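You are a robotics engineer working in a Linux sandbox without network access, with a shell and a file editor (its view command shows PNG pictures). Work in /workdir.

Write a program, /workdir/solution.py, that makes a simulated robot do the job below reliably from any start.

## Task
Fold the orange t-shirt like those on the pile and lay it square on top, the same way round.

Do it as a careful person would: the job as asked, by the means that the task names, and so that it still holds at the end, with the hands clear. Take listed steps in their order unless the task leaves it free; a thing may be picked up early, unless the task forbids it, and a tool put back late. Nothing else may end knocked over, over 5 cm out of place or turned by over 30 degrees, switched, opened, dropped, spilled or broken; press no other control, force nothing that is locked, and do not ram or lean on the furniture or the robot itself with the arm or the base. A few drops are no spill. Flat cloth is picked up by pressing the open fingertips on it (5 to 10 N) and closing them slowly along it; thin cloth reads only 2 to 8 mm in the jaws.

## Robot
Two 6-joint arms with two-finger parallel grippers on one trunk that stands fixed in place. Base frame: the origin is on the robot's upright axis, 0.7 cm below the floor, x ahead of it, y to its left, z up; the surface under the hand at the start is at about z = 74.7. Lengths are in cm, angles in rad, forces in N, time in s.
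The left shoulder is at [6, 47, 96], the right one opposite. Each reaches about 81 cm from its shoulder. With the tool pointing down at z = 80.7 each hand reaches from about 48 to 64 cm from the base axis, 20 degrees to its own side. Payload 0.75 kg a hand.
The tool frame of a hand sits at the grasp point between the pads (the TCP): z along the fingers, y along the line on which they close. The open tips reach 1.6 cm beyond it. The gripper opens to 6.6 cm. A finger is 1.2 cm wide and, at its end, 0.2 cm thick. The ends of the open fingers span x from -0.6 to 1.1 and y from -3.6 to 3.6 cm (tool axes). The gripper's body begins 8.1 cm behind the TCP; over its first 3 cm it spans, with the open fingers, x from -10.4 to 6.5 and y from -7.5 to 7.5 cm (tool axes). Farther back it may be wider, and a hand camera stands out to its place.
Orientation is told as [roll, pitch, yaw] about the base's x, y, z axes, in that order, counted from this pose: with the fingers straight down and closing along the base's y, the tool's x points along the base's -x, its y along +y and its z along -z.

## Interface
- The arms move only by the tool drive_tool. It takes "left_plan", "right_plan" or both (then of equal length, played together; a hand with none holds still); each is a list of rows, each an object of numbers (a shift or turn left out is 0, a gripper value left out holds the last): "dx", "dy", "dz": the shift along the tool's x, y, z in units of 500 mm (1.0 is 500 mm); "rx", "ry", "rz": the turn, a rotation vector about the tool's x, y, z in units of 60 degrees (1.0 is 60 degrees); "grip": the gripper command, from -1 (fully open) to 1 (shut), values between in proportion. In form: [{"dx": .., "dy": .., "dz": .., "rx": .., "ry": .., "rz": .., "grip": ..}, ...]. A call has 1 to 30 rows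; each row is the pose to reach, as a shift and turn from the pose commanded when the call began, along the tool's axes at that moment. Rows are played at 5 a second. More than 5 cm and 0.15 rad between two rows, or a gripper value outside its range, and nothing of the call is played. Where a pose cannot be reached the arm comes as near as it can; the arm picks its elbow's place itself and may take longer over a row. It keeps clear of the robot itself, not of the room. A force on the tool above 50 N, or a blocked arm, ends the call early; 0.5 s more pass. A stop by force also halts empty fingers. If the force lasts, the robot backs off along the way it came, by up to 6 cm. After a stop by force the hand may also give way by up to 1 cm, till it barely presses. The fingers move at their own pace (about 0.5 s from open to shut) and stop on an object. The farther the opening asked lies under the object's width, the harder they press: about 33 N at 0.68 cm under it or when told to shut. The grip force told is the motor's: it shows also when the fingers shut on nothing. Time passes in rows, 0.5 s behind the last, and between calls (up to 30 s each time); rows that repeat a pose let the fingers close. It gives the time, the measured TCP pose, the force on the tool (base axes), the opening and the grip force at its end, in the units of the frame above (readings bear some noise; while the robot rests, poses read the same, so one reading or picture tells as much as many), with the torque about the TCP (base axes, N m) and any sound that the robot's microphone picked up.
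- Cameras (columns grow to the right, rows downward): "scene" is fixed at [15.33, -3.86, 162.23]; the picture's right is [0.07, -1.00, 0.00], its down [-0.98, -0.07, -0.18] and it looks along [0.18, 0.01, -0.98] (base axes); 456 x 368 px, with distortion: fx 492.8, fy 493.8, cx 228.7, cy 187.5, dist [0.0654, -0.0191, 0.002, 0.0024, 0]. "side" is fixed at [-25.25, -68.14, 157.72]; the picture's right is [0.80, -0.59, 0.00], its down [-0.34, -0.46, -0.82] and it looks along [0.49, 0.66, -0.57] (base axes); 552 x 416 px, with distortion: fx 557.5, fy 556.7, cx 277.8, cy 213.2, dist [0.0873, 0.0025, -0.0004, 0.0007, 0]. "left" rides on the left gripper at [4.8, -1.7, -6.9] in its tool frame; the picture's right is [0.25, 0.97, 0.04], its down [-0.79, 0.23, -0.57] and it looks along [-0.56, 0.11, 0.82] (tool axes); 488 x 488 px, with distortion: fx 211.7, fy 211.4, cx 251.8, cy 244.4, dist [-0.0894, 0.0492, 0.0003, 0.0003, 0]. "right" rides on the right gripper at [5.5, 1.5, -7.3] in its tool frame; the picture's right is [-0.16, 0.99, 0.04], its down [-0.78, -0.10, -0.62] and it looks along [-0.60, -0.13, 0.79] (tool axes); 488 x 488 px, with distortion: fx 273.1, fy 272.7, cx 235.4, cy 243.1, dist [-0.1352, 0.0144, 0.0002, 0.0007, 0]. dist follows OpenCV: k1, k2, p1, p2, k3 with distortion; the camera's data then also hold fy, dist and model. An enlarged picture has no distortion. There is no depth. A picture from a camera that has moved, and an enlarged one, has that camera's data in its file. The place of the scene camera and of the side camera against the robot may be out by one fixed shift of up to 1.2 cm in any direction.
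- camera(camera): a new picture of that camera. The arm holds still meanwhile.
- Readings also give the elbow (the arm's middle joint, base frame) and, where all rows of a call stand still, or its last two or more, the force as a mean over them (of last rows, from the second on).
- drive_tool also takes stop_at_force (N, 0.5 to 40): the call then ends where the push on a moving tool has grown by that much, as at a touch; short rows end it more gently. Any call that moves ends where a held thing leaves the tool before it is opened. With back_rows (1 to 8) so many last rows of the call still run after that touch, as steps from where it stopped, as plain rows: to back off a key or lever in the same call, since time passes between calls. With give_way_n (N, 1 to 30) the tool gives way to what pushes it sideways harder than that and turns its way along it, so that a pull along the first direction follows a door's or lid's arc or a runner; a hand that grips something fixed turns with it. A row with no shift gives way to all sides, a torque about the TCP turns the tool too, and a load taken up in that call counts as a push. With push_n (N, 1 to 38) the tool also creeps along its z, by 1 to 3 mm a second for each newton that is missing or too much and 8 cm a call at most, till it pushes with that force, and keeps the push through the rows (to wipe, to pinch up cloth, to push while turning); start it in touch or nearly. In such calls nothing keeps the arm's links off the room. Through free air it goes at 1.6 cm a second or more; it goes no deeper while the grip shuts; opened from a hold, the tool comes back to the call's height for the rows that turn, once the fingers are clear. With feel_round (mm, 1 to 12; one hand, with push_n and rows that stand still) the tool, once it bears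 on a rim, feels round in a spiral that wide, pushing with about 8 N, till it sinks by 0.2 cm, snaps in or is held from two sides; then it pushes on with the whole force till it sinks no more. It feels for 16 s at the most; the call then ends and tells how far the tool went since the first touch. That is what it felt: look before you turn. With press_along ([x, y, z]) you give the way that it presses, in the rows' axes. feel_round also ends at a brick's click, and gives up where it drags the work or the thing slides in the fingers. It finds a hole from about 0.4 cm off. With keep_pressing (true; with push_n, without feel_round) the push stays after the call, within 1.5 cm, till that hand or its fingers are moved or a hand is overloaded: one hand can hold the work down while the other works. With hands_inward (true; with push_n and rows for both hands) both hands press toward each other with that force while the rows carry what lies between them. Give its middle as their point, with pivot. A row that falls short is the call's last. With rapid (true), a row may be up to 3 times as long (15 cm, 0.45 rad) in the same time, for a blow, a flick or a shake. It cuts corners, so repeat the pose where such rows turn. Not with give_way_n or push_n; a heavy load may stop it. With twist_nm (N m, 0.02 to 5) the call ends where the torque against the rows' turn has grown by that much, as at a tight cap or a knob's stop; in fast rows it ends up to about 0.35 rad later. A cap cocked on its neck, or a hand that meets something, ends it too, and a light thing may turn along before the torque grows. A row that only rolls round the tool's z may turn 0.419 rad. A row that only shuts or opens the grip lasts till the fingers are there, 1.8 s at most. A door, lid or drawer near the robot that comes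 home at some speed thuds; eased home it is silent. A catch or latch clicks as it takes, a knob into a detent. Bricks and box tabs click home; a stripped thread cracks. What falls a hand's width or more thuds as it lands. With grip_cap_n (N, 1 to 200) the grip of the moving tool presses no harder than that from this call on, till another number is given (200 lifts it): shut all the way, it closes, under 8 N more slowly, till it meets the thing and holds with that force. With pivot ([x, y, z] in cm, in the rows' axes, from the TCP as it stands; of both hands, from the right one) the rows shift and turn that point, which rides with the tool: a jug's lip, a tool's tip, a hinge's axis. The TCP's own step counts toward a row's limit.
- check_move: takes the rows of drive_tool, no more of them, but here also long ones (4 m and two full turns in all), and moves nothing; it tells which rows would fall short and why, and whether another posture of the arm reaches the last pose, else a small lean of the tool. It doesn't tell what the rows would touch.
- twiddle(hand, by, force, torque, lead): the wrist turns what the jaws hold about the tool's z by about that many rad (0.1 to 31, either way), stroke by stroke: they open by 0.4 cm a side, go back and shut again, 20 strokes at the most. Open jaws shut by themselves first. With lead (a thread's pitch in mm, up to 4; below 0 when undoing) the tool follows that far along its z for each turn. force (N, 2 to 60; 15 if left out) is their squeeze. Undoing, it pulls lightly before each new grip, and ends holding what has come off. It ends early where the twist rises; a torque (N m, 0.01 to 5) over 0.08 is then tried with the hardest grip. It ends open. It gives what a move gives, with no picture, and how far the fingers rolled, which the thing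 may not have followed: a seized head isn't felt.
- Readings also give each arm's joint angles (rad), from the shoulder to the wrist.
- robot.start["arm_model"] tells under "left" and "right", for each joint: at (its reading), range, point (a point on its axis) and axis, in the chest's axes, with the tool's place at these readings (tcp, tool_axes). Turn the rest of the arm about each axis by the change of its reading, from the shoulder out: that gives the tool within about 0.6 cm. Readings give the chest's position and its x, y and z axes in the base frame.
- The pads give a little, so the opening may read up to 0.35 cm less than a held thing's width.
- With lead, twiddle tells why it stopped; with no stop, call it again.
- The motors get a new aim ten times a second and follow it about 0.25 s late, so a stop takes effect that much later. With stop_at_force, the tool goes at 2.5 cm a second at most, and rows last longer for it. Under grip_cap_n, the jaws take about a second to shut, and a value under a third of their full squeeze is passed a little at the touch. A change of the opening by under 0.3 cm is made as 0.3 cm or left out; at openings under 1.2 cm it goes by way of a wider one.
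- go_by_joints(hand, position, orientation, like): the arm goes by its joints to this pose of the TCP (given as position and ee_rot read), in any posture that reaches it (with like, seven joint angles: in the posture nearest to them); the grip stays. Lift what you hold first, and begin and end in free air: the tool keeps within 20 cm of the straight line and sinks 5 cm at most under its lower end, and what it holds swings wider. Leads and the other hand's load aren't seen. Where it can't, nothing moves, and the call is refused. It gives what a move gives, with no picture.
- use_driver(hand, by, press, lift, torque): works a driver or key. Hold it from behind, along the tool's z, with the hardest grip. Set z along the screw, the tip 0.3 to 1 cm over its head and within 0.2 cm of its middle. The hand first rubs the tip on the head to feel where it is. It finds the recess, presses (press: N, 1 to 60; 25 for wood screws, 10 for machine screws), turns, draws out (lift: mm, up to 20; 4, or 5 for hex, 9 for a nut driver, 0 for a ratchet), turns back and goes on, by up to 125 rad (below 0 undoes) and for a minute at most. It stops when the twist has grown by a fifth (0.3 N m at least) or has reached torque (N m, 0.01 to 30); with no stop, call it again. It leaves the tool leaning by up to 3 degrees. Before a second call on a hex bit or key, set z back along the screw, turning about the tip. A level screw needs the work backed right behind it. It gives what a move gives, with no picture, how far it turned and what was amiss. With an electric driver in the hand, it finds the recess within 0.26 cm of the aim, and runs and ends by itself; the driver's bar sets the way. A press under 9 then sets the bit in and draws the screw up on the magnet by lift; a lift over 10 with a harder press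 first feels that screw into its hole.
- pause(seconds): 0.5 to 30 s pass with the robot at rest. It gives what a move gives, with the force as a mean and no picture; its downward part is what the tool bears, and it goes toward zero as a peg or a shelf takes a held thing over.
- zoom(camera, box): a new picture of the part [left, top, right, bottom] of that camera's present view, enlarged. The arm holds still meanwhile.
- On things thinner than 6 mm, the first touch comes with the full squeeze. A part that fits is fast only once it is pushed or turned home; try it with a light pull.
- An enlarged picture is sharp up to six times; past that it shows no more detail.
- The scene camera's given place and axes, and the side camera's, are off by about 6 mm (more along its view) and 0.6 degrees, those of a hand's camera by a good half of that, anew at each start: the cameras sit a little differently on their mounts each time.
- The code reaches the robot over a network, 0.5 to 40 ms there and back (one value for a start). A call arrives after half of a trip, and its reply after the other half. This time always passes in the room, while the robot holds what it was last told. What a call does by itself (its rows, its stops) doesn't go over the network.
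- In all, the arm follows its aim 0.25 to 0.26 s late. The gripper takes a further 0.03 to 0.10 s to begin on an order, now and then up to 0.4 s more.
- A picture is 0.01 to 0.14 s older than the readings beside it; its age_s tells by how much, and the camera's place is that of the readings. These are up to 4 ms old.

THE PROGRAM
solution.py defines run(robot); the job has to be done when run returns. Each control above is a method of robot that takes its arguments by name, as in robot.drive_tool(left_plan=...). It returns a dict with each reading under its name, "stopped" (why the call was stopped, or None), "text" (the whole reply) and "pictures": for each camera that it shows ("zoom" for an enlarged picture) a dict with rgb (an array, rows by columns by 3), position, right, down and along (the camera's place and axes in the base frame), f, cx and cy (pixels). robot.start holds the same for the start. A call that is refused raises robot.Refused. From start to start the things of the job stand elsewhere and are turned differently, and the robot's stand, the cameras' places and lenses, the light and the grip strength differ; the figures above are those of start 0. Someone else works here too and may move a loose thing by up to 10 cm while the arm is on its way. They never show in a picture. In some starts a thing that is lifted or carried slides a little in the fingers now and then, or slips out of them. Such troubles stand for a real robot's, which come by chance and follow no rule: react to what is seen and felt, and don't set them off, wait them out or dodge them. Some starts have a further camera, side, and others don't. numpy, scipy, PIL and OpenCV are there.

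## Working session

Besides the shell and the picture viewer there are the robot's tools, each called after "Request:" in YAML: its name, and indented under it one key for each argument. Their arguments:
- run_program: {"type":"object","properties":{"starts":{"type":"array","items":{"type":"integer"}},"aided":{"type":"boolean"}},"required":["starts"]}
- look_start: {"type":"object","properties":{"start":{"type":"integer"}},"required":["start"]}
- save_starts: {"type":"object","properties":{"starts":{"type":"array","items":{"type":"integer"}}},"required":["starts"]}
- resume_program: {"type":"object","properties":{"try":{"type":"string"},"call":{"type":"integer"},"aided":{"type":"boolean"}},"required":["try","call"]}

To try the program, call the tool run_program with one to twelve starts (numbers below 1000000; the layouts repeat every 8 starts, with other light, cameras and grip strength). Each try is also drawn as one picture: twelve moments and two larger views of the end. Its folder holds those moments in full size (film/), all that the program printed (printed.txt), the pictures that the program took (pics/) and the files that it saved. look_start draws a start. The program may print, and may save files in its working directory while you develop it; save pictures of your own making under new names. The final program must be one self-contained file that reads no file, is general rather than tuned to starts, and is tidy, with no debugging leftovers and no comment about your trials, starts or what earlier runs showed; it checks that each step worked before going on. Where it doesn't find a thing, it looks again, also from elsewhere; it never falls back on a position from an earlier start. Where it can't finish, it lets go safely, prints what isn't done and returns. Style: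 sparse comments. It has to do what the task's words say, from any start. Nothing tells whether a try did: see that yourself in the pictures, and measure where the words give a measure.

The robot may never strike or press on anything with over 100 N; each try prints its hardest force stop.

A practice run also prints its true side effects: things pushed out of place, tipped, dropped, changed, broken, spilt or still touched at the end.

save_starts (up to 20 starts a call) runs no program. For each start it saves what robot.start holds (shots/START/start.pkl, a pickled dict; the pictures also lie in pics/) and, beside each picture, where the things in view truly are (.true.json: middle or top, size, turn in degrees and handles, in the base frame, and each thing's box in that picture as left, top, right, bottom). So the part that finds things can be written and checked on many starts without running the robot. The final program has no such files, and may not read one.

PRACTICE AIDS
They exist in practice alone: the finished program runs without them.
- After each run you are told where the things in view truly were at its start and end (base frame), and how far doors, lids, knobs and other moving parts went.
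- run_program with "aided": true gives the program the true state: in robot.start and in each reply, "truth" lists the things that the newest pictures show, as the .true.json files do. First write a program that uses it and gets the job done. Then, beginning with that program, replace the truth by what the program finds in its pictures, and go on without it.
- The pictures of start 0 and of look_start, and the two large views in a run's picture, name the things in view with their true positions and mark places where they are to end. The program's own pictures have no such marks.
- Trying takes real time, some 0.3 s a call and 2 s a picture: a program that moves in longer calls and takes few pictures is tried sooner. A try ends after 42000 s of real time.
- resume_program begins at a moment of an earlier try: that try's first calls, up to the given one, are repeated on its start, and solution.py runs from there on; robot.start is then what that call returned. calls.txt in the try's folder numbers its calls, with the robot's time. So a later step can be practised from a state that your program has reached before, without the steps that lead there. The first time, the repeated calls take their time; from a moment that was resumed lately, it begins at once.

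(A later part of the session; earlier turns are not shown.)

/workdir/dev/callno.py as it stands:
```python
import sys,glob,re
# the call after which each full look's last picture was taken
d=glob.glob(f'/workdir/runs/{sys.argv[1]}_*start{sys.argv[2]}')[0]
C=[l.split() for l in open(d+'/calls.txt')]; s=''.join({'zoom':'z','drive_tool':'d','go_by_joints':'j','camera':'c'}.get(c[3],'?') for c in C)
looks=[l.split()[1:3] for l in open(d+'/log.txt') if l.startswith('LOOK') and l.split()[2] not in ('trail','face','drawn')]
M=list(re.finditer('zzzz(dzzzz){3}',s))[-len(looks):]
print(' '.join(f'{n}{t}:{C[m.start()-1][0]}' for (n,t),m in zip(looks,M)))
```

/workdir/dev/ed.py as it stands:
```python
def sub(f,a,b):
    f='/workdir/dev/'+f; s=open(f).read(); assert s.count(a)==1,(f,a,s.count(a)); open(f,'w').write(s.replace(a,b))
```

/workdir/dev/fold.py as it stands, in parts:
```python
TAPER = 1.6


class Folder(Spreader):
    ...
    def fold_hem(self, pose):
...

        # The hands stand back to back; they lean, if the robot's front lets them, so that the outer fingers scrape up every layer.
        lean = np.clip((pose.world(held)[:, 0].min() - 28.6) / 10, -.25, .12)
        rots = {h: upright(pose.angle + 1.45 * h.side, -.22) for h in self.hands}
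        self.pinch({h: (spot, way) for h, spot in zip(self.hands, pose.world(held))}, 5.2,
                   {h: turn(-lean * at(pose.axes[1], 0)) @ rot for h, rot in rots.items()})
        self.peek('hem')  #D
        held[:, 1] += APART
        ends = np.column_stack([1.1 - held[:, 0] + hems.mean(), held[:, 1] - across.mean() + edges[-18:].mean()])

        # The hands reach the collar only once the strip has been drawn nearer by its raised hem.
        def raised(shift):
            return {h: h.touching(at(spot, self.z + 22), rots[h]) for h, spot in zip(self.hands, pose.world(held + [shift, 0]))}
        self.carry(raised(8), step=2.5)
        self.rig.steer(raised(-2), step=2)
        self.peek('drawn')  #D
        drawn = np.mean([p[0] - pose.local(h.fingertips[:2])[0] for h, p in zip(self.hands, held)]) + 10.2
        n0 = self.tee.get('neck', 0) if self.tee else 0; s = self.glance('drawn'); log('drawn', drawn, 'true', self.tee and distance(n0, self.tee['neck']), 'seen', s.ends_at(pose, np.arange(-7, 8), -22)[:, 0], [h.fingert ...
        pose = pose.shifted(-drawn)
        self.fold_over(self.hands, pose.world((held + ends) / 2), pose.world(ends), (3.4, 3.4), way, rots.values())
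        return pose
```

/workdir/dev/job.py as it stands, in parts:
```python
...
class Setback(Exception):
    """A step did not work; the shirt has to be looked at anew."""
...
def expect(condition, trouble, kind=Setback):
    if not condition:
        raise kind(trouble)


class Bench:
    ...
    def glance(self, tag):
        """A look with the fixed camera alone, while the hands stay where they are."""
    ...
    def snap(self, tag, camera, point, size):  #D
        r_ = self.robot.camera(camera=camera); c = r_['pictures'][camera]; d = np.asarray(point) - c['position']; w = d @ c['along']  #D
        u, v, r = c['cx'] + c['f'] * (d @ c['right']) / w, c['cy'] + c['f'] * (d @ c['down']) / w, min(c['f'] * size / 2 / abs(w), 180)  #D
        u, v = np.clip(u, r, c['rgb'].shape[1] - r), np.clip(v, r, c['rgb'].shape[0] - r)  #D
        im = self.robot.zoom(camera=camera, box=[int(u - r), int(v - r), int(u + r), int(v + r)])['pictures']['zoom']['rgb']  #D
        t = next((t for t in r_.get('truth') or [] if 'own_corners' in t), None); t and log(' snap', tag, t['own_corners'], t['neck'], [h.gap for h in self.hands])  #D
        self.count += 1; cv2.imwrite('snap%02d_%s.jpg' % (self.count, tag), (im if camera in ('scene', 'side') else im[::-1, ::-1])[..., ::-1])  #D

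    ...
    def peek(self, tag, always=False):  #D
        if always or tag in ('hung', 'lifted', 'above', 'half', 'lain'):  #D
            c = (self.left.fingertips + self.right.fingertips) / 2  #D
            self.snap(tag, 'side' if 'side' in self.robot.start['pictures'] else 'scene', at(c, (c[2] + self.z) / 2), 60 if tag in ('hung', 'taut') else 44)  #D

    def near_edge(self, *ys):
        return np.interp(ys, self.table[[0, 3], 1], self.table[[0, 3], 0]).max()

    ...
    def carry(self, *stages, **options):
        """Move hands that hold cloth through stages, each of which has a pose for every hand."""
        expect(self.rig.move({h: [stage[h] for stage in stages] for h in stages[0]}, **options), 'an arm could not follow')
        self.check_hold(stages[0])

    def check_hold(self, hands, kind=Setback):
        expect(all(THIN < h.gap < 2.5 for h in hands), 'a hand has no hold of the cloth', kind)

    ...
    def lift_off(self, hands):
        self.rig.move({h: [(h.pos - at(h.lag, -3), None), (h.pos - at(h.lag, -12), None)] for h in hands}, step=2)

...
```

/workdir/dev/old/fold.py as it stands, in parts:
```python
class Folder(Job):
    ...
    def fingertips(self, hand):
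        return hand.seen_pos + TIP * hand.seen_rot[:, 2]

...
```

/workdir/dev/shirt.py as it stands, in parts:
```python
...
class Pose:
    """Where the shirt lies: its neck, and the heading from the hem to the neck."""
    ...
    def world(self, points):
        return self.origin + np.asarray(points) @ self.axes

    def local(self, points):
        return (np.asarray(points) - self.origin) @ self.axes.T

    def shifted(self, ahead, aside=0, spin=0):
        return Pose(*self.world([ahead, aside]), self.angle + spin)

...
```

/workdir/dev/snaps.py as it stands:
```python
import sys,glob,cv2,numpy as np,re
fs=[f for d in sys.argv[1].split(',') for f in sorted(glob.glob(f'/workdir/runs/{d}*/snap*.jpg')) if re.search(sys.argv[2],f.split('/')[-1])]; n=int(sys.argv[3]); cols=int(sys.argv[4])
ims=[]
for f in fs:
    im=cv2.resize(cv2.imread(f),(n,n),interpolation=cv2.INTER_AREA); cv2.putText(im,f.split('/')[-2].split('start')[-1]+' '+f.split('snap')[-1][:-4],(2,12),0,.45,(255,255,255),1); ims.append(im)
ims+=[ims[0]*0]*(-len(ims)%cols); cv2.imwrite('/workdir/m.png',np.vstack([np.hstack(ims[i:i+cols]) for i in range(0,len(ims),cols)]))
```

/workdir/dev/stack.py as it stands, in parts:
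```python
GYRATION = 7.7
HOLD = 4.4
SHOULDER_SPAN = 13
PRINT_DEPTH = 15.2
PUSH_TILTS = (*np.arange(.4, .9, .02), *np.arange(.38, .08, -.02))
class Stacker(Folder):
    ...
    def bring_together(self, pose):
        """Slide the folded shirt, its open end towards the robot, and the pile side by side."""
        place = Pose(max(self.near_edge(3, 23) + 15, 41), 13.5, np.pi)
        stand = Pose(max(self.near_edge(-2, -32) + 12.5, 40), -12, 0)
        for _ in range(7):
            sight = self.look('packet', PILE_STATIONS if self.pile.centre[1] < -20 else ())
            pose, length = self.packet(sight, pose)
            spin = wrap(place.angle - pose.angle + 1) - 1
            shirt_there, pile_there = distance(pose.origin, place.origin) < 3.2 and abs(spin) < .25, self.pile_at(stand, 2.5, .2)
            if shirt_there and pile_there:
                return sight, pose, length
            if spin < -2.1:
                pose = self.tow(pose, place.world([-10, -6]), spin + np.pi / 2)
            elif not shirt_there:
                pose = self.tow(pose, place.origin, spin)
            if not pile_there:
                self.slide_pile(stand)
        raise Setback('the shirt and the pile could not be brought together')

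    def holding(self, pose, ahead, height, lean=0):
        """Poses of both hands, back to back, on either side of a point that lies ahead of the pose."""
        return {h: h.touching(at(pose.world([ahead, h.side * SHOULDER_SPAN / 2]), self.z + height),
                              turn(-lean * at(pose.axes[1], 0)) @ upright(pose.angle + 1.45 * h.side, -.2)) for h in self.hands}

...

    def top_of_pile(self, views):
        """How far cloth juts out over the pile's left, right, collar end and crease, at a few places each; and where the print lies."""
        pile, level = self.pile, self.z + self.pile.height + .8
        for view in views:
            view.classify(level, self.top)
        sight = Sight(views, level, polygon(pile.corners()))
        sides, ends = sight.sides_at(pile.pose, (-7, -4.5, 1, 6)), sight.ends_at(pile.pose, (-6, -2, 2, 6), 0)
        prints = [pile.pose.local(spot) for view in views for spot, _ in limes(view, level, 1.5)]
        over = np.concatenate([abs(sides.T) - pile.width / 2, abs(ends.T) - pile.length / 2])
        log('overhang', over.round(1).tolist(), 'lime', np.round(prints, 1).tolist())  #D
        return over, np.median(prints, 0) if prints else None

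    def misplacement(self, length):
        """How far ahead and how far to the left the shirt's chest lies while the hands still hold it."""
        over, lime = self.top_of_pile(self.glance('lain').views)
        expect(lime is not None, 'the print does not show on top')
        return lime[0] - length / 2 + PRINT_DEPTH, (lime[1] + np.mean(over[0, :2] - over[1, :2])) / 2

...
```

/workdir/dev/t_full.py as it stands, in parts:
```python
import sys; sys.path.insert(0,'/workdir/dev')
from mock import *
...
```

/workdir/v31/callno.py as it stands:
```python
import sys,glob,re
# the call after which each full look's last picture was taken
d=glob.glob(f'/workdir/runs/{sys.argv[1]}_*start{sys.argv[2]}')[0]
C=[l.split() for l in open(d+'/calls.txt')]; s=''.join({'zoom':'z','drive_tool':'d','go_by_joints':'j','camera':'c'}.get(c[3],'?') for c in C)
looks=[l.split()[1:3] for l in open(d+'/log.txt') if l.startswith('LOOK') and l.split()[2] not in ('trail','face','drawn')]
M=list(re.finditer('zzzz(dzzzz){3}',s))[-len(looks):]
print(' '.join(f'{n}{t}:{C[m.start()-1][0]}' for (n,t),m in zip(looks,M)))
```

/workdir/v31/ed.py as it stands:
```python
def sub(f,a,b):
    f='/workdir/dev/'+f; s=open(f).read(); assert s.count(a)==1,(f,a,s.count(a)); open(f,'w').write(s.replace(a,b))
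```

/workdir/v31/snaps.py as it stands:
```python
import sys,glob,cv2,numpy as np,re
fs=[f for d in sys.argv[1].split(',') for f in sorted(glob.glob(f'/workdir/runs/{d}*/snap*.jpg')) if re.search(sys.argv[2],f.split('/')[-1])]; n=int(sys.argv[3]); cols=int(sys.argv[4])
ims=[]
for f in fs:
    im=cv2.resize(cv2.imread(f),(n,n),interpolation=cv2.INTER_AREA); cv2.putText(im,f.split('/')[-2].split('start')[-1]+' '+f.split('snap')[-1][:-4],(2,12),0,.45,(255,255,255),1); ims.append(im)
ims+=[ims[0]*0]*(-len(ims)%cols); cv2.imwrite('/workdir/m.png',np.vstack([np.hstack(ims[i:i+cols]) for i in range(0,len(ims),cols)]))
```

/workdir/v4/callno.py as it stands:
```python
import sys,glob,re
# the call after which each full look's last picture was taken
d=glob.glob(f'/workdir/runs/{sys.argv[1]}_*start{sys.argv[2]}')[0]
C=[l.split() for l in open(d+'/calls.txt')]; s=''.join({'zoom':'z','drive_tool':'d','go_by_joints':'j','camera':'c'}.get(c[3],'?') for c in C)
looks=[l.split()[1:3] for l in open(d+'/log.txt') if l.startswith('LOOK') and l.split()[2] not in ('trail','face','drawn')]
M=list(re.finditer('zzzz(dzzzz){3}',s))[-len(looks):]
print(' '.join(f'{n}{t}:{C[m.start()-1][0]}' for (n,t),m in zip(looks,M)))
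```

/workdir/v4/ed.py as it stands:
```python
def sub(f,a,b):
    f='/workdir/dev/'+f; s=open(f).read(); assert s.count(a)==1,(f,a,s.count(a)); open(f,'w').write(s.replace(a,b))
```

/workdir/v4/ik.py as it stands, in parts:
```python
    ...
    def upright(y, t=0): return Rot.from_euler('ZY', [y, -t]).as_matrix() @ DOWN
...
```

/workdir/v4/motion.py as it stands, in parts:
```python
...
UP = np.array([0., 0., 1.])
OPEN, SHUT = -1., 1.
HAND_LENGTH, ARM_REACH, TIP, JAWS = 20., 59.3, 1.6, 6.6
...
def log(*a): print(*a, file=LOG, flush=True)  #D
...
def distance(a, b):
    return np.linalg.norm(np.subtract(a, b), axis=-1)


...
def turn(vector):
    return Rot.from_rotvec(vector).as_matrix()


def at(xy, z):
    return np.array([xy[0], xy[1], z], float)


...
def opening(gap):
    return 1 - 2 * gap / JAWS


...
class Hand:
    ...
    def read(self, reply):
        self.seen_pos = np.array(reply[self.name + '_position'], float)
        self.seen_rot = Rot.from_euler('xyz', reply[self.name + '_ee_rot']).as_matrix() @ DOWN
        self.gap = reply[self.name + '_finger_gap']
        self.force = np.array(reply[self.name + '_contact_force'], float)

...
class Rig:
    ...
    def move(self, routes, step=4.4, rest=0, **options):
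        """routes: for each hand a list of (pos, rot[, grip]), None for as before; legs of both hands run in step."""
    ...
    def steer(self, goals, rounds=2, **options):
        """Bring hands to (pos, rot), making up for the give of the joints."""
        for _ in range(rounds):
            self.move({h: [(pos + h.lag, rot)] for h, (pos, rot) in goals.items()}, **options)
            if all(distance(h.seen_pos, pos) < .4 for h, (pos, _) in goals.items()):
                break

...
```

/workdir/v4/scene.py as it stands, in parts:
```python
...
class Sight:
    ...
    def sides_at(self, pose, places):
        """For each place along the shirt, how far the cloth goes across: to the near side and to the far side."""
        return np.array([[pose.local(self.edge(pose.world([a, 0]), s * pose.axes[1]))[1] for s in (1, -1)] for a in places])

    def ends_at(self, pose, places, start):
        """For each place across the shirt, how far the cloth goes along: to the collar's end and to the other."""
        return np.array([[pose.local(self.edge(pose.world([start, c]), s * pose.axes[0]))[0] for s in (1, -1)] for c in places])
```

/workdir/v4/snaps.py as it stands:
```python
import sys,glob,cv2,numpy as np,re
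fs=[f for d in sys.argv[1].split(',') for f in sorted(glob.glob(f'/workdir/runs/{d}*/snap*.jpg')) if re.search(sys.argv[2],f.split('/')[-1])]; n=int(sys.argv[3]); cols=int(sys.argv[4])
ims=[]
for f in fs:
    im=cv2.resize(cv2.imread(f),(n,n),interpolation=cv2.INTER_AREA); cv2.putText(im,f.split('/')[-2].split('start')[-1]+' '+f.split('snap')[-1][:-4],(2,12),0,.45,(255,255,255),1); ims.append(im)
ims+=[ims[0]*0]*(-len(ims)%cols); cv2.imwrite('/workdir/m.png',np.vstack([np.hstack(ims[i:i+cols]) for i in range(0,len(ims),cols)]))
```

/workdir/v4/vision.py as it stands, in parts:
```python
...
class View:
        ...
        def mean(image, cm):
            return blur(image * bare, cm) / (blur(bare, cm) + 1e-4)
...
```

```bash
cd /workdir/dev; cp stack.py ../v4/stack_T2.py; cat > /tmp/e.py <<'EOF'
import sys; sys.path.insert(0,'/workdir/dev')
from ed import sub
s=open('/workdir/dev/stack.py').read()
a=s.index('    def holding(self'); b=s.index('    def top_of_pile')
s=s[:a]+'''    def holding(self, pose, ahead, span, height, flip=0, gap=0, lean=1):
        """Poses of both hands, pointing at each other across a line ahead of the pose and rolled about it by flip.

        The span and the height are those of their lower fingertips."""
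        poses = {}
        for hand in self.hands:
            rot = turn(-hand.side * lean * at(pose.axes[0], 0)) @ upright(pose.angle + hand.side * flip)
            tip = TIP * rot[:, 2] - (gap / 2 + .3) * np.sign(rot[2, 1]) * rot[:, 1]
            poses[hand] = at(pose.world([ahead, hand.side * span / 2]), self.z + height) - tip, rot
        return poses

    def scoop(self, grip, width):
        """Slide a finger under either side of the folded shirt and shut the other onto it."""
        start, under = width + 3.5, width - 9
        above = self.holding(grip, 0, start + 3, 13, 0, JAWS, SCOOP_LEAN)
        expect(self.rig.move({h: [(pos, rot, OPEN), (pos - 9.5 * UP, rot)] for h, (pos, rot) in above.items()}, rest=1),
               'an arm could not get to the cloth')
        self.rig.steer(self.holding(grip, 0, start, .7, 0, JAWS, SCOOP_LEAN))
        self.peek('before', True)  #D
        give = {h: h.lag for h in self.hands}

        def follow(*stages):
            self.rig.move({h: [(pos + give[h], rot, opening(gap)) for span, height, gap, lean in stages
                               for pos, rot in [self.holding(grip, 0, span, height, 0, gap, lean)[h]]] for h in self.hands}, step=.7, rest=1)
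            log('tips', [(grip.local((p := h.fingertips - (h.gap / 2 + .3) * np.sign(h.rot[2, 1]) * h.seen_rot[:, 1])[:2]).round(1).tolist(), round(p[2] - self.z, 1)) for h in self.hands])  #D
        follow((start, -.6, JAWS, SCOOP_LEAN), (under, -.6, JAWS, SCOOP_LEAN))
        self.peek('slid', True)  #D
        follow((under, 0, 3, .95), (under, 1, 0, .85))
        self.peek('shut', True)  #D
        self.check_hold(self.hands, Missed)

    def drape(self, end, span, drop):
        """Hang the shirt before the pile's edge and draw it over, till the hands stand at the end pose."""
        top, front = self.pile.height, -self.pile.length / 2 - 2 - self.pile.pose.local(end.origin)[0]
        self.carry(self.holding(end, front, span, top + drop + 5, 1.6), step=2.5)
        self.rig.steer(self.holding(end, front, span, top + drop - 4, 1.6), step=2, rest=1)
        self.peek('above', True)  #D
        for ahead, height, flip in ((-9, drop - 4, 1.9), (-3, drop - 9, 2.3), (0, 1.8, 2.6)):
            self.check_hold(self.hands)
            self.rig.steer(self.holding(end, ahead, span, top + height, flip), 1 + (ahead == 0), step=1.5)
        self.check_hold(self.hands)

    def lay_on_pile(self, pose):
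        """The shirt hangs from its shoulders; drawn over the pile, it comes to lie face up."""
        sight, pose, length = self.bring_together(pose)
        held = np.median(sight.ends_at(pose, range(-7, 8), 0)[:, 0]) - HOLD
        sides = sight.sides_at(pose, held + np.arange(-1, 2), ).mean(0)
        pile, drop, span = self.pile, length / 2 + held, np.ptp(sides) - 5.5
        grip = pose.shifted(held, sides.mean(), np.pi)
        log('held', held, sides)  #D
        self.scoop(grip, np.ptp(sides))
        self.carry(self.holding(grip, 0, span, 6, .5), step=1.5)
        self.peek('raised', True)  #D
        self.carry(self.holding(grip, 7, span, 15, 1.3), self.holding(grip, 8, span, drop + 12, 1.6), step=2)
        self.peek('lifted', True)  #D
        log('span', span, distance(*(h.fingertips for h in self.hands)))  #D
        end = pile.pose.shifted(held)
        for tolerance in (.8, 1, 1.2, 1.6):
            self.drape(end, span, drop)
            self.peek('lain', True)  #D
            ahead, aside = self.misplacement(length)
            if max(abs(ahead) - .4, abs(aside)) < tolerance:
                break
            self.carry(*(self.holding(end, back, span, pile.height + height, flip)
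                         for back, height, flip in ((-4, drop - 6, 2.1), (-10, drop + 4, 1.6))), step=2)
            end = end.shifted(-ahead, -.15 * aside, np.clip(.07 * aside, -.25, .25))
            drop -= ahead
        else:
            raise Setback('the shirt does not come to lie square')
        self.covered = True
        opened, out = (self.holding(end, 0, width, pile.height + 1.8, 2.8, 3) for width in (span, span + 13))
        self.rig.move({h: [(opened[h][0] + h.lag, opened[h][1], opening(3)), (None, None), (out[h][0] + h.lag, out[h][1])] for h in self.hands}, step=1)
        self.peek('out', True)  #D
        self.lift_off(self.hands)

'''+s[b:]
open('/workdir/dev/stack.py','w').write(s)
sub('stack.py','''HOLD = 4.4
SHOULDER_SPAN = 13
''','''HOLD = 4.6
SCOOP_LEAN = 1.05
''')
sub('stack.py','np.arange(-1, 2), )','np.arange(-1, 2))')
sub('stack.py','''        place = Pose(max(self.near_edge(3, 23) + 15, 41), 13.5, np.pi)
        stand = Pose(max(self.near_edge(-2, -32) + 12.5, 40), -12, 0)
''','''        place = Pose(max(self.near_edge(12, 34) + 13, 40), 22, np.pi)
        stand = Pose(max(self.near_edge(-5, -32) + 12.5, 40), -16, 0)
''')
sub('stack.py','place.world([-10, -6])','place.world([-12, 0])')
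sub('fold.py','TAPER = 1.6\n','TAPER = 1.2\n')
sub('fold.py','[1.1 - held[:, 0] + hems.mean()','[.3 - held[:, 0] + hems.mean()')
sub('fold.py','''        pose = pose.shifted(-drawn)
''','''        pose = pose.shifted(np.clip(seen, -drawn - 1.5, -drawn + 1.5))
''')
sub('fold.py','''        n0 = self.tee.get('neck', 0) if self.tee else 0; s = self.glance('drawn'); log('drawn', drawn, 'true', self.tee and distance(n0, self.tee['neck']), 'seen', s.ends_at(pose, np.arange(-7, 8), -22)[:, 0], [h.fingertips[2] - self.z for h in self.hands])  #D
''','''        n0 = self.tee.get('neck', 0) if self.tee else 0  #D
        seen = np.median(self.glance('drawn').ends_at(pose, range(-7, 8), -19)[:, 0]) + .65
        log('drawn', drawn, 'true', self.tee and distance(n0, self.tee['neck']), 'seen', seen)  #D
''')
sub('job.py','''        if always or tag in ('hung', 'lifted', 'above', 'half', 'lain'):  #D
''','''        if always:  #D
            c = (self.left.fingertips + self.right.fingertips) / 2  #D
            self.snap(tag, 'scene', at(c, (c[2] + self.z) / 2), 40)  #D
            for h in self.hands: self.snap(tag, h.name, h.fingertips, 16)  #D
        elif tag in ('hung', 'lifted', 'above', 'half', 'lain'):  #D
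''')
EOF
python3 /tmp/e.py;  ./build.sh motion vision scene shirt job unfold fold stack main; time python3 t_full.py 2; grep -v '^  [lr] \|snap' /tmp/mock/log.txt | cut -c1-150 | tail -42
```

```text
1548 ../solution.py
layout 2
limit left [6] [ 42.  -2. 100.] [-0.77  0.46  1.43 -1.04  0.64 -3.04] ['work:1524', 'advance:1518', 'look:826', 'shoot:785', 'park:777']
limit left [6] [ 31.  41. 113.] [-0.23 -0.32  1.66 -0.    1.8  -6.52] ['work:1524', 'advance:1518', 'look:826', 'shoot:790']
limit left [6] [ 41.  19. 120.] [-0.78  0.29  0.72  0.25  1.87 -6.96] ['work:1525', 'return_pile:1306', 'look:826', 'shoot:785', 'park:777']
limit left [6] [ 31.  41. 113.] [-0.23 -0.32  1.66 -0.    1.8  -6.52] ['work:1525', 'return_pile:1306', 'look:826', 'shoot:790']
over [[-0.0, -0.0, 20.5], [-0.0, -0.0, 20.4]]
over [[-0.0, -0.0, 9.4], [-0.0, -0.0, 9.4]]
over [[-0.0, -0.0, 3.4], [-0.0, -0.0, 3.4]]
pile [ 41.75 -43.49] -4 [21.51 19.32  5.57]
LOOK 15 packet area 401 [] [49, 39, 0] 0.5 real 61
 slabs []
packet [48.01  1.64] 2.3158033475486786 size 22.3 19.1 fill 0.94 [[10.1, 11.9, 11.4, 10.9, 10.9, 11.4, 11.9, 10.0], [-10.7, -10.6, -10.7, -10.6, -10.6
tow [48.54  1.66] 2 to [52. 22.] -90 spot [-6.6   2.34] 18
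pile [ 39.93 -15.48] 1 [21.53 19.32  5.61]
LOOK 16 packet area 400 [] [49, 39, 0] 0.5 real 65
 slabs []
packet [51.75 22.78] -71.72162319640687 size 22.2 19.1 fill 0.94 [[9.6, 11.5, 12.1, 11.3, 10.6, 10.9, 11.3, 10.9], [-10.0, -10.2, -10.3, -10.6, -10.7,
tow [51.89 22.35] -72 to [40 22] -180 spot [6.85 1.42] 20
LOOK 17 packet area 401 [] [49, 39, 0] 0.5 real 69
 slabs []
packet [40.68 22.38] -158.65220643677745 size 22.5 19.3 fill 0.92 [[9.7, 11.3, 12.5, 11.7, 10.8, 10.6, 10.9, 11.0], [-9.6, -10.0, -10.3, -10.6, -10.9,
tow [40.2  22.19] -159 to [40 22] -180 spot [-0.86  6.95] 6
LOOK 18 packet area 399 [] [49, 39, 0] 0.5 real 72
 slabs []
packet [40.72 22.14] -175.75397348251266 size 22.2 19.1 fill 0.94 [[10.0, 11.9, 11.4, 10.8, 10.8, 11.4, 11.8, 10.1], [-10.6, -10.6, -10.6, -10.6, -10.
held 6.0 [ 9.43 -9.37]
tips [([-0.0, 4.9], np.float64(-0.5)), ([0.0, -4.9], np.float64(-0.5))]
tips [([-0.0, 5.0], np.float64(0.8)), ([0.0, -5.0], np.float64(0.8))]
span 13.3 13.190805223426793
LOOK 40 lain area 399 [] [49, 39, 0] 0.5 real 80
 slabs []
overhang [[0.2, 0.2, 0.1, 0.1], [-0.3, -0.3, -0.2, -0.2], [-0.4, -0.4, -0.4, -0.3], [1.0, 1.0, 1.1, 1.0]] lime [[-4.2, 0.3]]
LOOK 47 lain area 399 [] [49, 39, 0] 0.5 real 83
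 slabs []
overhang [[0.2, 0.2, 0.1, 0.1], [-0.3, -0.3, -0.2, -0.2], [-0.4, -0.4, -0.4, -0.3], [1.0, 1.0, 1.1, 1.0]] lime [[-4.2, 0.3]]
follow 0.9777777777777777 21.502795047541394 19.262951843252257 5.688860700637992
LOOK 51 top area 0 [] [49, 39, 0] 0.5 real 88
 slabs []
overhang [[-0.2, -0.2, -0.3, -0.3], [-0.7, -0.7, -0.8, -0.8], [-0.4, -0.4, -0.4, -0.3], [-0.1, 0.1, 0.1, 0.0]] lime [[-4.2, 0.3], [-3.9, 1.7], [-4.0, 
push [ 39.93 -15.48] 1 to [ 41.77 -33.19] 41 fingers [0.17 9.66] -90 14 right 14
follow 0.9752781211372065 21.39230379876469 19.148895646634497 5.811367722296893
pile [ 41.71 -33.14] 41 [21.53 19.32  5.61]
LOOK 52 pushed area 0 [] [49, 39, 0] 0.5 real 94
 slabs []
home [ 41.77 -33.19] 41.02422175675934
DONE
real 94.04177474975586
real	1m34.940s
user	1m54.670s
sys	0m2.236s
```

```bash
cd /workdir/dev; cat > /tmp/e.py <<'EOF'
import sys; sys.path.insert(0,'/workdir/dev')
from ed import sub
sub('stack.py','''        self.peek('out', True)  #D
        self.lift_off(self.hands)
''','''        self.peek('out', True)  #D
        self.rig.move({h: [self.holding(end, -5, span + 16, pile.height + height, flip)[h] for height, flip in ((10, 2.6), (18, 1))] for h in self.hands})
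''')
EOF
python3 /tmp/e.py; ./build.sh motion vision scene shirt job unfold fold stack main known shim exp
```

```text
1582 ../solution.py
```

Request:
resume_program:
  try: "041_start91"
  call: 197
  aided: true

```text
start 91: the program ran to its end; ended at 506 s after 334 calls; force stops 0; side effects: tee pile was pushed out of place; picture: runs/047_start91/film.png
truly, at the start (base frame, cm): orange t-shirt middle [43.2, -4.3, 77.4], its own corners (two of the hem, then the upper outer ends) [[35.9, -6.6, 74.2], [41.8, -4.7, 75.2], [45.5, -12.7, 74.1], [37.5, 5.4, 74.1]], the middle of its top edge [54.5, -9.6, 74.7], 17% lying open; folded orange t-shirt middle [47.0, -44.6, 78.9]; folded orange t-shirt middle [46.4, -44.6, 76.9]
truly, at the end (base frame, cm): orange t-shirt middle [39.6, -14.3, 80.7], its own corners (two of the hem, then the upper outer ends) [[49.5, -15.1, 81.1], [51.4, -18.2, 81.7], [39.2, -19.8, 80.0], [41.6, -13.1, 80.7]], the middle of its top edge [51.0, -16.1, 81.4], 25% lying open; folded orange t-shirt middle [40.3, -15.1, 78.4]; folded orange t-shirt middle [40.7, -15.8, 76.6]; folded orange t-shirt middle [41.7, -15.3, 74.8]
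```

```bash
cd /workdir/dev; grep -v '^  [lr] \|slabs\|start keys\|^over ' ../runs/047_start91/log.txt | uniq | cut -c1-300 | tail -n +8; grep -A22 "^held" ../runs/047_start91/log.txt | grep '^  [lr]' | cut -c1-120;  python3 snaps.py 047_start91 . 240 9
```

```text
sleeve -1 [[-12.5 -16.6]] 9.594619127167151 [[59.39  0.75]]
pinch right [ 61.25 -13.15] 95 [  0. -19.   5.]
LOOK 2 half area 1002 [[28.5, -12.1, 75.8], [27.3, 15.8, 74.2], [58.3, 8.8, 77.0], [63.9, 0.9, 77.1]] [72.4, 5.5, 74.2] 0.56 real 219
half [[10.0, 9.8, 9.8, 9.6, 9.3, 8.9, 8.7], [8.7, 8.6, 8.6, 8.6, 8.5, 8.5, 8.7]] 9.594619127167151
corner 1 [[-41.47  12.86]] [[-43.4    3.93]]
pinch left [29.74 13.58] -85 [0. 0. 5.]
corner -1 [[-42.65 -12.36]] [[-43.2   -4.43]]
pinch right [ 30.84 -11.64] 95 [0. 0. 5.]
LOOK 3 strip area 872 [[26.8, -0.5, 74.6], [25.9, 5.0, 75.6], [58.3, 8.8, 77.0], [63.8, 0.8, 77.1]] [72.4, 5.5, 74.2] 0.49 real 361
strip [73.38  4.79] 4.473705681055553 widths [18.2 18.7 19.4 19.5 19.6 19.6 19.3 19.  18.8 18.5 18.1 17.4 17.4] middles [-0.1  -0.05  0.    0.05  0.2  -0.   -0.15  0.    0.1   0.15 -0.05 -0.1  -0.4 ] hems [-48.7 -48.2]
pinch left [28.02  7.71] 4 [ 3. 13. 88.]
pinch right [29.53 -5.27] 4 [ -3.  13. -79.]
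LOOK 4 drawn area 546 [[26.4, -0.1, 96.8], [25.4, 5.5, 98.0], [45.2, 6.7, 77.0], [51.1, -1.0, 76.8]] [59.5, 3.8, 74.2] 0.37 real 437
drawn 12.266487338498614 true 13.011533345459332 seen -12.749999999999998
pile [ 46.54 -44.84] -82 [21.9  20.67  5.09]
LOOK 5 packet area 420 [[58.4, 3.5, 74.7], [59.5, 8.3, 74.6], [47.4, 7.3, 75.9], [52.7, 0.6, 75.3]] [59.7, 3.9, 74.2] 0.25 real 537
packet [48.46  2.16] 6.233504623243081 size 23.2 18.8 fill 0.96 [[11.5, 12.1, 11.3, 11.1, 10.9, 11.1, 11.9, 12.0], [-11.3, -11.2, -11.2, -11.2, -11.2, -11.2, -11.2, -11.3]] [[9.4, 9.7, 9.6, 9.5, 9.3, 9.1, 9.2, 9.3], [-9.6, -9.6, -9.4, -9.5, -9.4, -9.1, -9.3, -9.4]] ([[36.1, 10.0, 75.5], [38.4, -8.6,
tow [48.86  2.21] 6 to [52. 22.] -90 spot [-6.65  2.18] 18
pile [ 40.19 -15.37] -3 [21.35 20.22  5.04]
LOOK 6 packet area 470 [[51.6, 12.0, 74.4], [56.3, 10.1, 74.6], [57.2, 22.4, 75.6], [49.8, 17.9, 75.3]] [51.9, 10.4, 74.2] 0.25 real 649
packet [52.76 22.06] -92.62946702408254 size 24.2 20.0 fill 0.97 [[12.2, 12.5, 12.0, 11.9, 12.1, 12.3, 12.9, 11.8], [-11.6, -11.7, -11.7, -11.7, -11.6, -11.8, -11.8, -11.8]] [[10.5, 10.4, 10.1, 10.1, 9.9, 9.9, 9.7, 9.5], [-10.2, -10.1, -10.1, -10.2, -10.1, -9.8, -9.7, -9.9]] ([[42.9, 33.6, 75.5], [4
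tow [52.74 21.66] -93 to [40 22] -180 spot [6.62 2.27] 16
LOOK 7 packet area 444 [[29.5, 23.6, 74.3], [28.1, 18.7, 74.5], [40.2, 18.6, 75.5], [35.4, 25.5, 75.4]] [27.8, 22.9, 74.2] 0.25 real 730
packet [39.9  23.79] -178.56248981757358 size 24.3 18.8 fill 0.97 [[11.8, 13.0, 12.4, 12.1, 12.1, 12.1, 12.5, 12.3], [-11.6, -11.8, -11.9, -11.7, -11.7, -12.0, -11.7, -11.8]] [[9.7, 9.7, 9.6, 9.6, 9.3, 9.3, 9.1, 8.8], [-9.8, -9.6, -9.5, -9.5, -9.4, -9.1, -8.9, -9.2]] ([[27.9, 31.1, 76.5], [28.2, 14.
held 7.400000000000002 [ 8.87 -9.23]
 snap before [[29.5, 23.6, 74.3], [28.1, 18.7, 74.5], [40.2, 18.6, 75.5], [35.4, 25.5, 75.4]] [27.8, 22.9, 74.2] [6.58, 6.61]
tips [([1.5, 6.3], np.float64(-0.2)), ([1.4, -5.2], np.float64(-0.3))]
 snap slid [[29.5, 23.5, 74.3], [28.2, 19.0, 74.6], [40.3, 18.8, 75.8], [35.4, 25.4, 75.5]] [27.8, 22.9, 74.2] [6.5, 6.58]
tips [([0.2, 4.7], np.float64(0.5)), ([0.5, -5.2], np.float64(-0.3))]
 snap shut [[29.3, 23.2, 74.5], [27.5, 19.3, 74.9], [39.4, 18.7, 75.9], [34.7, 25.7, 74.4]] [27.5, 22.5, 74.2] [0.72, 0.9]
 snap raised [[27.8, 23.3, 79.6], [26.0, 18.8, 81.2], [36.8, 17.7, 77.3], [32.5, 25.7, 78.3]] [25.9, 22.6, 79.4] [0.72, 0.87]
 snap raised [[27.8, 23.3, 79.7], [26.0, 18.7, 81.2], [36.8, 17.7, 77.2], [32.5, 25.7, 78.3]] [25.9, 22.6, 79.4] [0.72, 0.87]
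 snap lifted [[38.1, 23.0, 107.1], [40.5, 19.7, 108.2], [39.7, 18.4, 97.0], [38.9, 26.1, 102.5]] [36.5, 22.0, 108.1] [0.7, 0.84]
 snap lifted [[38.1, 23.0, 107.1], [41.0, 19.5, 107.6], [39.7, 18.4, 97.0], [38.9, 26.1, 102.5]] [36.5, 22.0, 108.1] [0.7, 0.84]
 snap lifted [[38.1, 23.0, 107.1], [41.1, 19.4, 107.5], [39.8, 18.4, 97.0], [38.9, 26.1, 102.5]] [36.5, 22.0, 108.1] [0.7, 0.84]
span 12.600000000000001 10.238230339664115
 snap above [[27.6, -14.8, 98.2], [29.2, -19.9, 100.2], [28.4, -20.2, 88.4], [27.5, -11.9, 93.4]] [25.8, -15.7, 99.2] [0.7, 0.81]
 snap above [[27.6, -14.8, 98.2], [29.3, -19.9, 100.2], [28.4, -20.2, 88.4], [27.5, -11.9, 93.4]] [25.9, -15.8, 99.1] [0.7, 0.81]
 snap above [[27.6, -14.8, 98.2], [29.3, -19.9, 100.2], [28.4, -20.2, 88.4], [27.5, -11.9, 93.4]] [25.8, -15.7, 99.2] [0.7, 0.81]
 snap lain [[50.9, -15.7, 83.6], [52.8, -21.4, 83.8], [43.8, -20.2, 79.6], [46.2, -13.1, 81.2]] [51.4, -16.8, 84.5] [0.7, 0.84]
 snap lain [[50.9, -15.7, 83.6], [52.8, -21.4, 83.9], [43.8, -20.2, 79.6], [46.2, -13.1, 81.2]] [51.4, -16.8, 84.5] [0.7, 0.84]
LOOK 29 lain area 74 [[50.9, -15.7, 83.6], [52.8, -21.4, 83.9], [43.8, -20.2, 79.6], [46.2, -13.1, 81.2]] [51.4, -16.8, 84.5] 0.21 real 1061
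overhang [[0.2, 0.7, 0.7, 0.9], [-0.6, -0.4, -0.4, -0.4], [4.4, 3.2, 5.2, 4.7], [1.1, 1.6, 1.5, 1.2]] lime [[-0.3, 0.5]]
 snap above [[27.4, -16.2, 94.7], [30.7, -20.2, 95.3], [29.1, -20.8, 85.2], [27.2, -12.9, 88.7]] [25.5, -17.2, 95.8] [0.67, 0.81]
 snap lain [[48.2, -15.7, 83.1], [50.7, -20.8, 82.8], [39.2, -20.1, 80.1], [41.5, -13.4, 80.6]] [48.3, -16.9, 83.8] [0.67, 0.84]
LOOK 36 lain area 0 [[48.2, -15.7, 83.1], [50.7, -20.8, 82.8], [39.2, -20.1, 80.1], [41.5, -13.4, 80.6]] [48.3, -16.8, 83.8] 0.24 real 1264
overhang [[0.6, 0.8, 0.9, -2.1], [-0.5, -0.3, -0.2, -2.1], [1.8, -0.2, 2.2, 1.1], [1.1, 1.6, 1.5, 1.0]] lime [[-3.2, 0.0]]
 snap out [[49.5, -15.1, 81.1], [51.4, -18.2, 81.7], [39.2, -19.8, 80.0], [41.6, -13.1, 80.7]] [51.0, -16.1, 81.4] [2.96, 3.02]
follow 0.7946210268948656 21.84620491792537 20.159504356923033 8.018477716623195
LOOK 40 top area 0 [[49.5, -15.1, 81.1], [51.4, -18.2, 81.7], [39.2, -19.8, 80.0], [41.6, -13.1, 80.7]] [51.0, -16.1, 81.4] 0.25 real 1309
 true [[-11.0, 10.1], [-10.5, -8.6], [11.8, -7.2], [11.4, 10.0]] pile [[-9.8, 9.2], [-8.8, -9.7], [9.5, -9.5], [11.4, 8.8]] neck [10.73 -0.5 ] thick 3.7
overhang [[0.6, 0.8, 1.2, 0.9], [-0.6, -0.5, -0.5, -0.6], [1.6, 0.8, 0.8, 0.8], [0.0, -2.0, -1.5, -1.6]] lime [[-3.1, 0.4], [-3.4, -0.4], [-3.3, 1.0], [-3.3, 0.9]]
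 snap end [[49.5, -15.1, 81.1], [51.4, -18.2, 81.7], [39.2, -19.8, 80.0], [41.6, -13.1, 80.7]] [51.0, -16.1, 81.4] [6.61, 6.55]
real 1317.1949696540833
  l t438.3 (3s) cmd [31.8 35.7 81.4] err [-0.5 -0.2 -0.1] F [-1.9 -1.8  3.6] gap 6.58 
  r t438.3 (3s) cmd [32.4 11.9 81.4] err [ 0.  -0.9 -1.3] F [-3.4 -7.5  4.4] gap 6.61 
  l t439.0 (0s) cmd [32.3 34.4 78.7] err [-0.4  0.2 -0.1] F [-2.9 -0.1  3. ] gap 6.58 
  r t439.0 (0s) cmd [32.3 14.3 79.9] err [-0.3 -0.7 -1.2] F [-4.6 -7.4  3.6] gap 6.61 
  l t439.7 (0s) cmd [32.3 34.  78.8] err [-0.3  0.2 -0.3] F [-0.8  0.6  1.2] gap 6.58 
  r t439.7 (0s) cmd [32.7 14.1 79.8] err [-0.6 -0.4 -1.4] F [-5.4 -7.6  4. ] gap 6.61 
  l t442.9 (14s) cmd [32.3 27.7 77.6] err [1.2 2.  0.1] F [-5.3 23.6 18.5] gap 6.50 
  r t442.9 (14s) cmd [32.8 20.  78.7] err [ 0.9 -0.9 -1.1] F [ -4.6 -12.7   7.5] gap 6.58 
  l t444.6 (17s) cmd [32.3 29.1 76.6] err [-0.1  0.1 -0.5] F [ 2.6 -0.7  0. ] gap 0.72 
  r t444.6 (17s) cmd [32.9 18.6 77.7] err [-0.  -0.7 -2.3] F [ 0.2 -0.9  0.2] gap 0.90 
  l t446.1 (18s) cmd [32.1 31.3 81.1] err [-1.2 -1.5 -0.5] F [  2.  -14.7  -6.2] gap 0.72 
```

View /workdir/m.png

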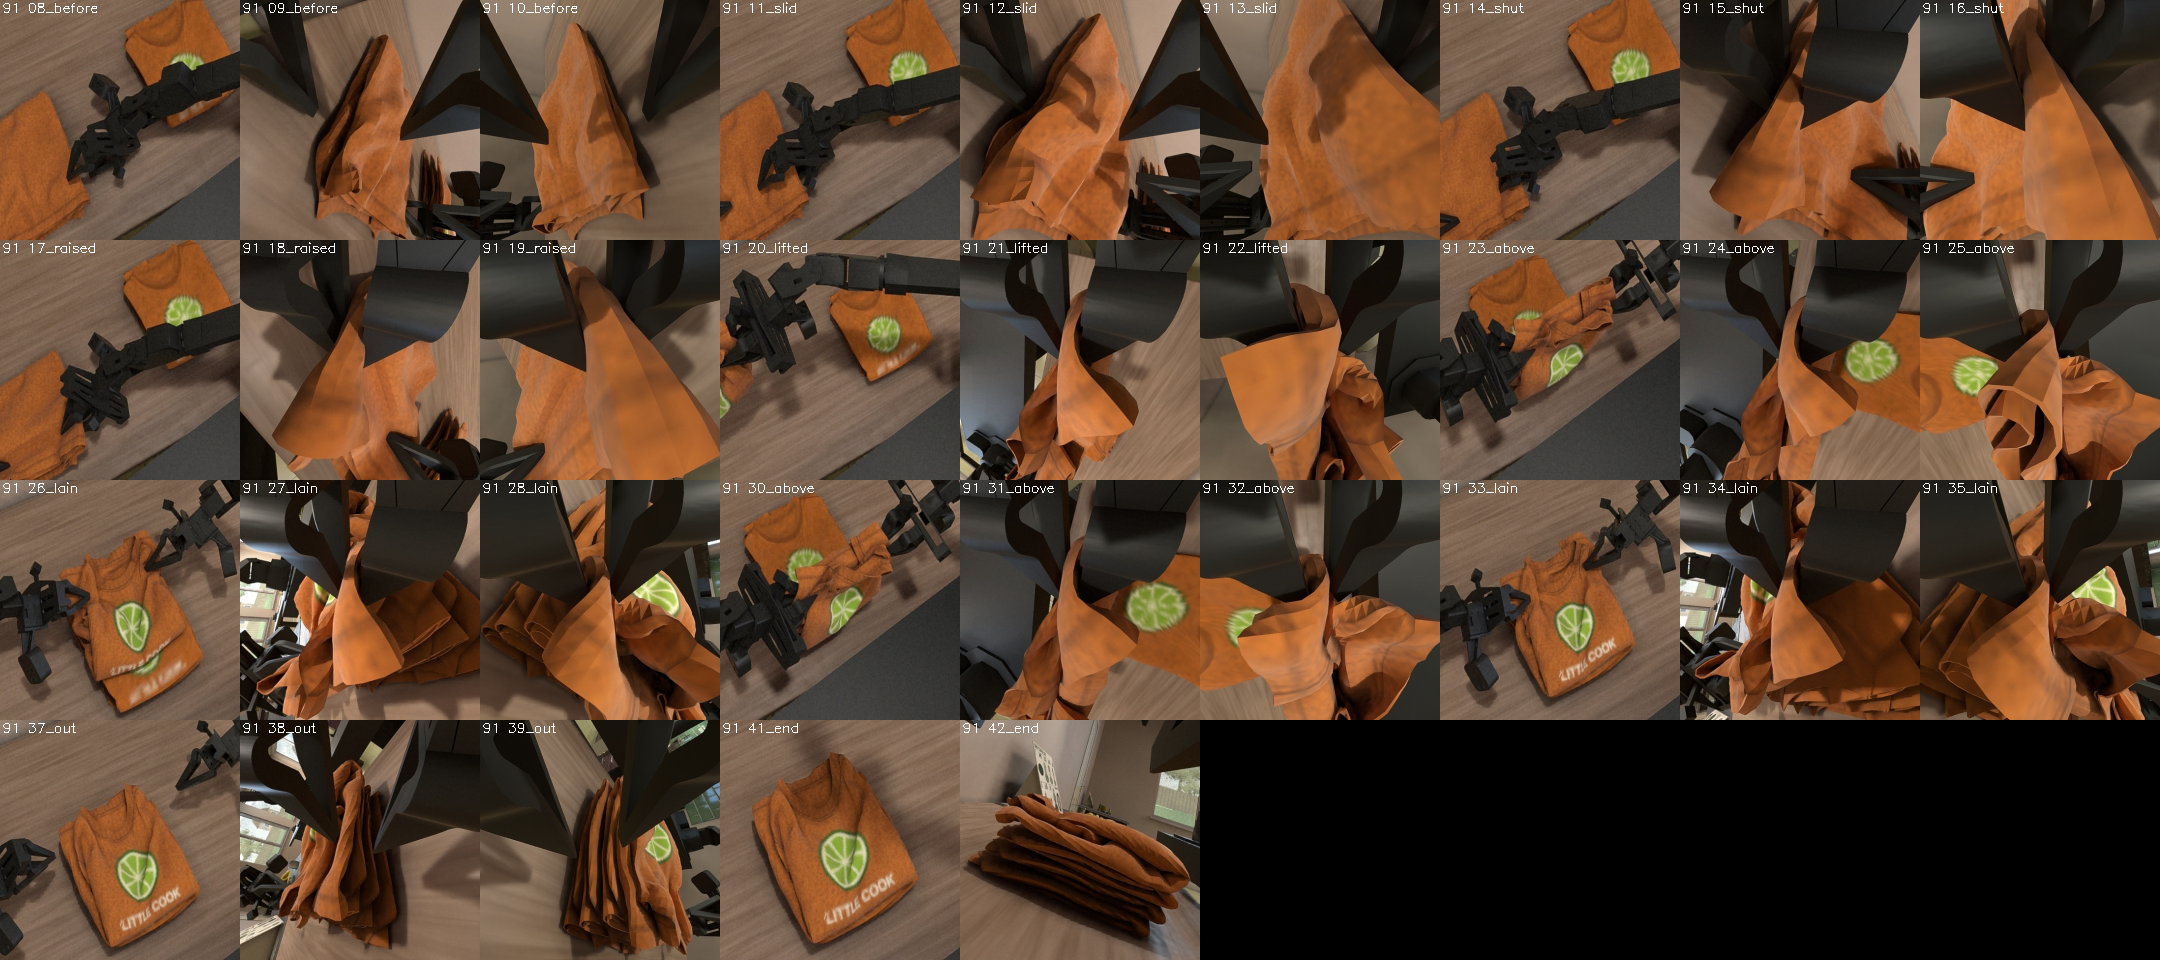

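```bash
cd /workdir/dev; python3 t_st.py 047:91:07 047:91:40; cp ../m.png ../m1.png; python3 snaps.py 047_start91 "41_end|42_end|33_lain|23_above" 480 4;  python3 - <<'F'
import cv2,numpy as np
a=cv2.imread('/workdir/m1.png')[:480]; b=cv2.imread('/workdir/m.png'); cv2.imwrite('/workdir/m.png',np.hstack([a,b]))
F
sed -n '/^held/,$p' ../runs/047_start91/log.txt | grep '^  [lr]' | cut -c1-120 | sed -n 11,50p; python3 callno.py 047 91
```

```text
047:91:07 1.764336109161377 [0.28 0.52 0.73] (488, 488, 3) 354.0 981.0
047:91:40 1.717158317565918 [0.36 0.51 0.68] (488, 488, 3) 354.0 981.0
  l t446.1 (18s) cmd [32.1 31.3 81.1] err [-1.2 -1.5 -0.5] F [  2.  -14.7  -6.2] gap 0.72 
  r t446.1 (18s) cmd [32.5 16.3 81.1] err [-1.7  0.6 -1.3] F [ 5.3 20.  -3.3] gap 0.87 
  l t449.9 (48s) cmd [ 39.6  31.6 106.5] err [-0.7 -1.3 -1.4] F [-0.6 -7.8 -5. ] gap 0.70 
  r t449.9 (48s) cmd [ 40.   16.3 106.5] err [-2.   1.2 -3.6] F [-0.7  7.6 -3.8] gap 0.84 
  l t454.0 (44s) cmd [ 27.6  -7.1 104.5] err [-1.5 -0.6 -0.7] F [-2.9 -4.7 -1. ] gap 0.70 
  r t454.0 (44s) cmd [ 26.9 -22.4 104.5] err [-0.7  1.2 -0.3] F [ 4.3 15.4 -0.3] gap 0.84 
  l t455.8 (19s) cmd [29.  -6.6 96.2] err [-2.5 -1.2 -0.1] F [ -0.6 -13.6   2.2] gap 0.70 
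  r t455.8 (19s) cmd [ 27.5 -23.6  95.7] err [-1.   1.2  0.3] F [ 0.6 15.9  2.4] gap 0.84 
  l t456.7 (15s) cmd [30.1 -6.  95.6] err [-2.6 -1.3 -0.1] F [ -1.2 -13.6   1.3] gap 0.70 
  r t456.7 (15s) cmd [ 27.8 -23.6  95.2] err [-0.9  1.1  0.2] F [ 0.9 12.4  2.6] gap 0.81 
  l t459.1 (35s) cmd [41.2 -6.4 95.7] err [-2.9 -1.6 -1. ] F [-6.2 -4.3 -0.1] gap 0.70 
  r t459.1 (35s) cmd [ 38.8 -24.   95.3] err [-1.5  1.3 -0.4] F [-5.5  9.6 -0.7] gap 0.81 
  l t460.9 (29s) cmd [47.6 -6.4 91.7] err [-2.9 -1.9 -1.1] F [-9.1 -1.  -0.1] gap 0.70 
  r t460.9 (29s) cmd [ 45.5 -24.4  91.1] err [-1.5  1.8 -0.4] F [-6.1  6.2  0. ] gap 0.81 
  l t462.8 (35s) cmd [50.6 -6.4 83.1] err [-3.3 -2.1 -0.9] F [-8.8 -0.7  2.6] gap 0.70 
  r t462.8 (35s) cmd [ 48.6 -25.   82.4] err [-1.7  2.3 -0.4] F [-5.6  7.5  6.2] gap 0.84 
  l t463.6 (12s) cmd [51.1 -6.1 82.9] err [-3.6 -2.5 -0.8] F [-10.8   0.    3.3] gap 0.70 
  r t463.6 (12s) cmd [ 48.8 -25.5  82.3] err [-1.9  2.6 -0.3] F [-5.9  9.2  3. ] gap 0.84 
  l t467.4 (50s) cmd [ 37.6  -7.6 103.5] err [-0.3 -0.5 -2.3] F [  5.8 -11.7  -0.8] gap 0.67 
  r t467.4 (50s) cmd [ 36.9 -22.9 103.5] err [ 0.1  0.3 -0.7] F [ 6.   6.  -0.9] gap 0.81 
  l t468.9 (13s) cmd [ 27.2  -8.1 101.8] err [-0.2 -0.4 -2. ] F [  4.6 -11.3  -0.4] gap 0.67 
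  r t468.9 (13s) cmd [ 27.2 -23.4 101.8] err [ 0.   0.3 -0.6] F [ 5.7  4.9 -0.5] gap 0.81 
  l t470.7 (19s) cmd [27.4 -7.8 94.8] err [-0.7 -0.4 -0.6] F [ 0.4 -6.5  1.1] gap 0.67 
  r t470.7 (19s) cmd [ 27.2 -23.7  93.4] err [-0.3  0.6  0.1] F [0.6 7.2 3. ] gap 0.81 
  l t471.6 (14s) cmd [27.8 -7.7 93.4] err [-1.1 -0.6 -0.5] F [-0.9 -6.7  1.9] gap 0.67 
  r t471.6 (14s) cmd [ 27.6 -24.   92.7] err [-0.5  0.7  0. ] F [0.4 9.  3.1] gap 0.81 
  l t473.6 (24s) cmd [36.7 -7.5 93.4] err [-2.1 -0.8 -1. ] F [-4.9 -0.7  0.8] gap 0.67 
  r t473.6 (24s) cmd [ 36.1 -24.   92.8] err [-1.4  0.8 -0.4] F [-6.   6.1 -0.1] gap 0.81 
  l t475.5 (29s) cmd [43.7 -7.3 89. ] err [-2.2 -1.  -1. ] F [-7.4  0.8  0.6] gap 0.67 
  r t475.5 (29s) cmd [ 43.1 -24.   88.3] err [-1.5  1.3 -0.5] F [-5.7  6.3  1.8] gap 0.81 
  l t477.0 (25s) cmd [46.9 -7.2 82.9] err [-2.6 -1.3 -1.1] F [-6.3 -1.   2.8] gap 0.67 
  r t477.0 (25s) cmd [ 46.2 -24.5  82.4] err [-1.7  1.7 -0.4] F [-6.9  6.2  2.7] gap 0.81 
  l t477.8 (12s) cmd [47.3 -6.9 83. ] err [-2.8 -1.6 -1.1] F [-7.4 -1.3  1.5] gap 0.67 
  r t477.8 (12s) cmd [ 46.5 -24.9  82.3] err [-1.8  1.9 -0.3] F [-4.3  7.   3.3] gap 0.84 
  l t481.0 (25s) cmd [47.1 -0.9 84.2] err [-0.6  0.1 -2.4] F [ 7.1 -6.5 -3.7] gap 2.96 
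  r t481.0 (25s) cmd [ 46.2 -30.8  83.4] err [-0.4  0.1 -1.1] F [ 5.   0.6 -3.5] gap 3.02 
  l t484.8 (2s) cmd [40.1 -0.2 98.1] err [-0.5  0.2 -2.4] F [-0.7 -0.9 -2.8] gap 2.96 
  r t484.8 (2s) cmd [ 40.2 -31.3  98.1] err [-0.5  0.1 -1.1] F [ 0.   1.3 -2.9] gap 3.02 
  l t490.3 (3s) cmd [ 30.  45. 112.] err [ 0.3 -0.1 -0.4] F [ 1.6 -1.4  0.2] gap 6.61 
  r t490.3 (3s) cmd [ 30. -45. 112.] err [ 0.   0.3 -0.9] F [-0.6  0.6 -4. ] gap 6.55 
1survey:121 2half:159 3strip:200 5packet:250 6packet:294 7packet:333 29lain:369 36lain:394 40top:506
```

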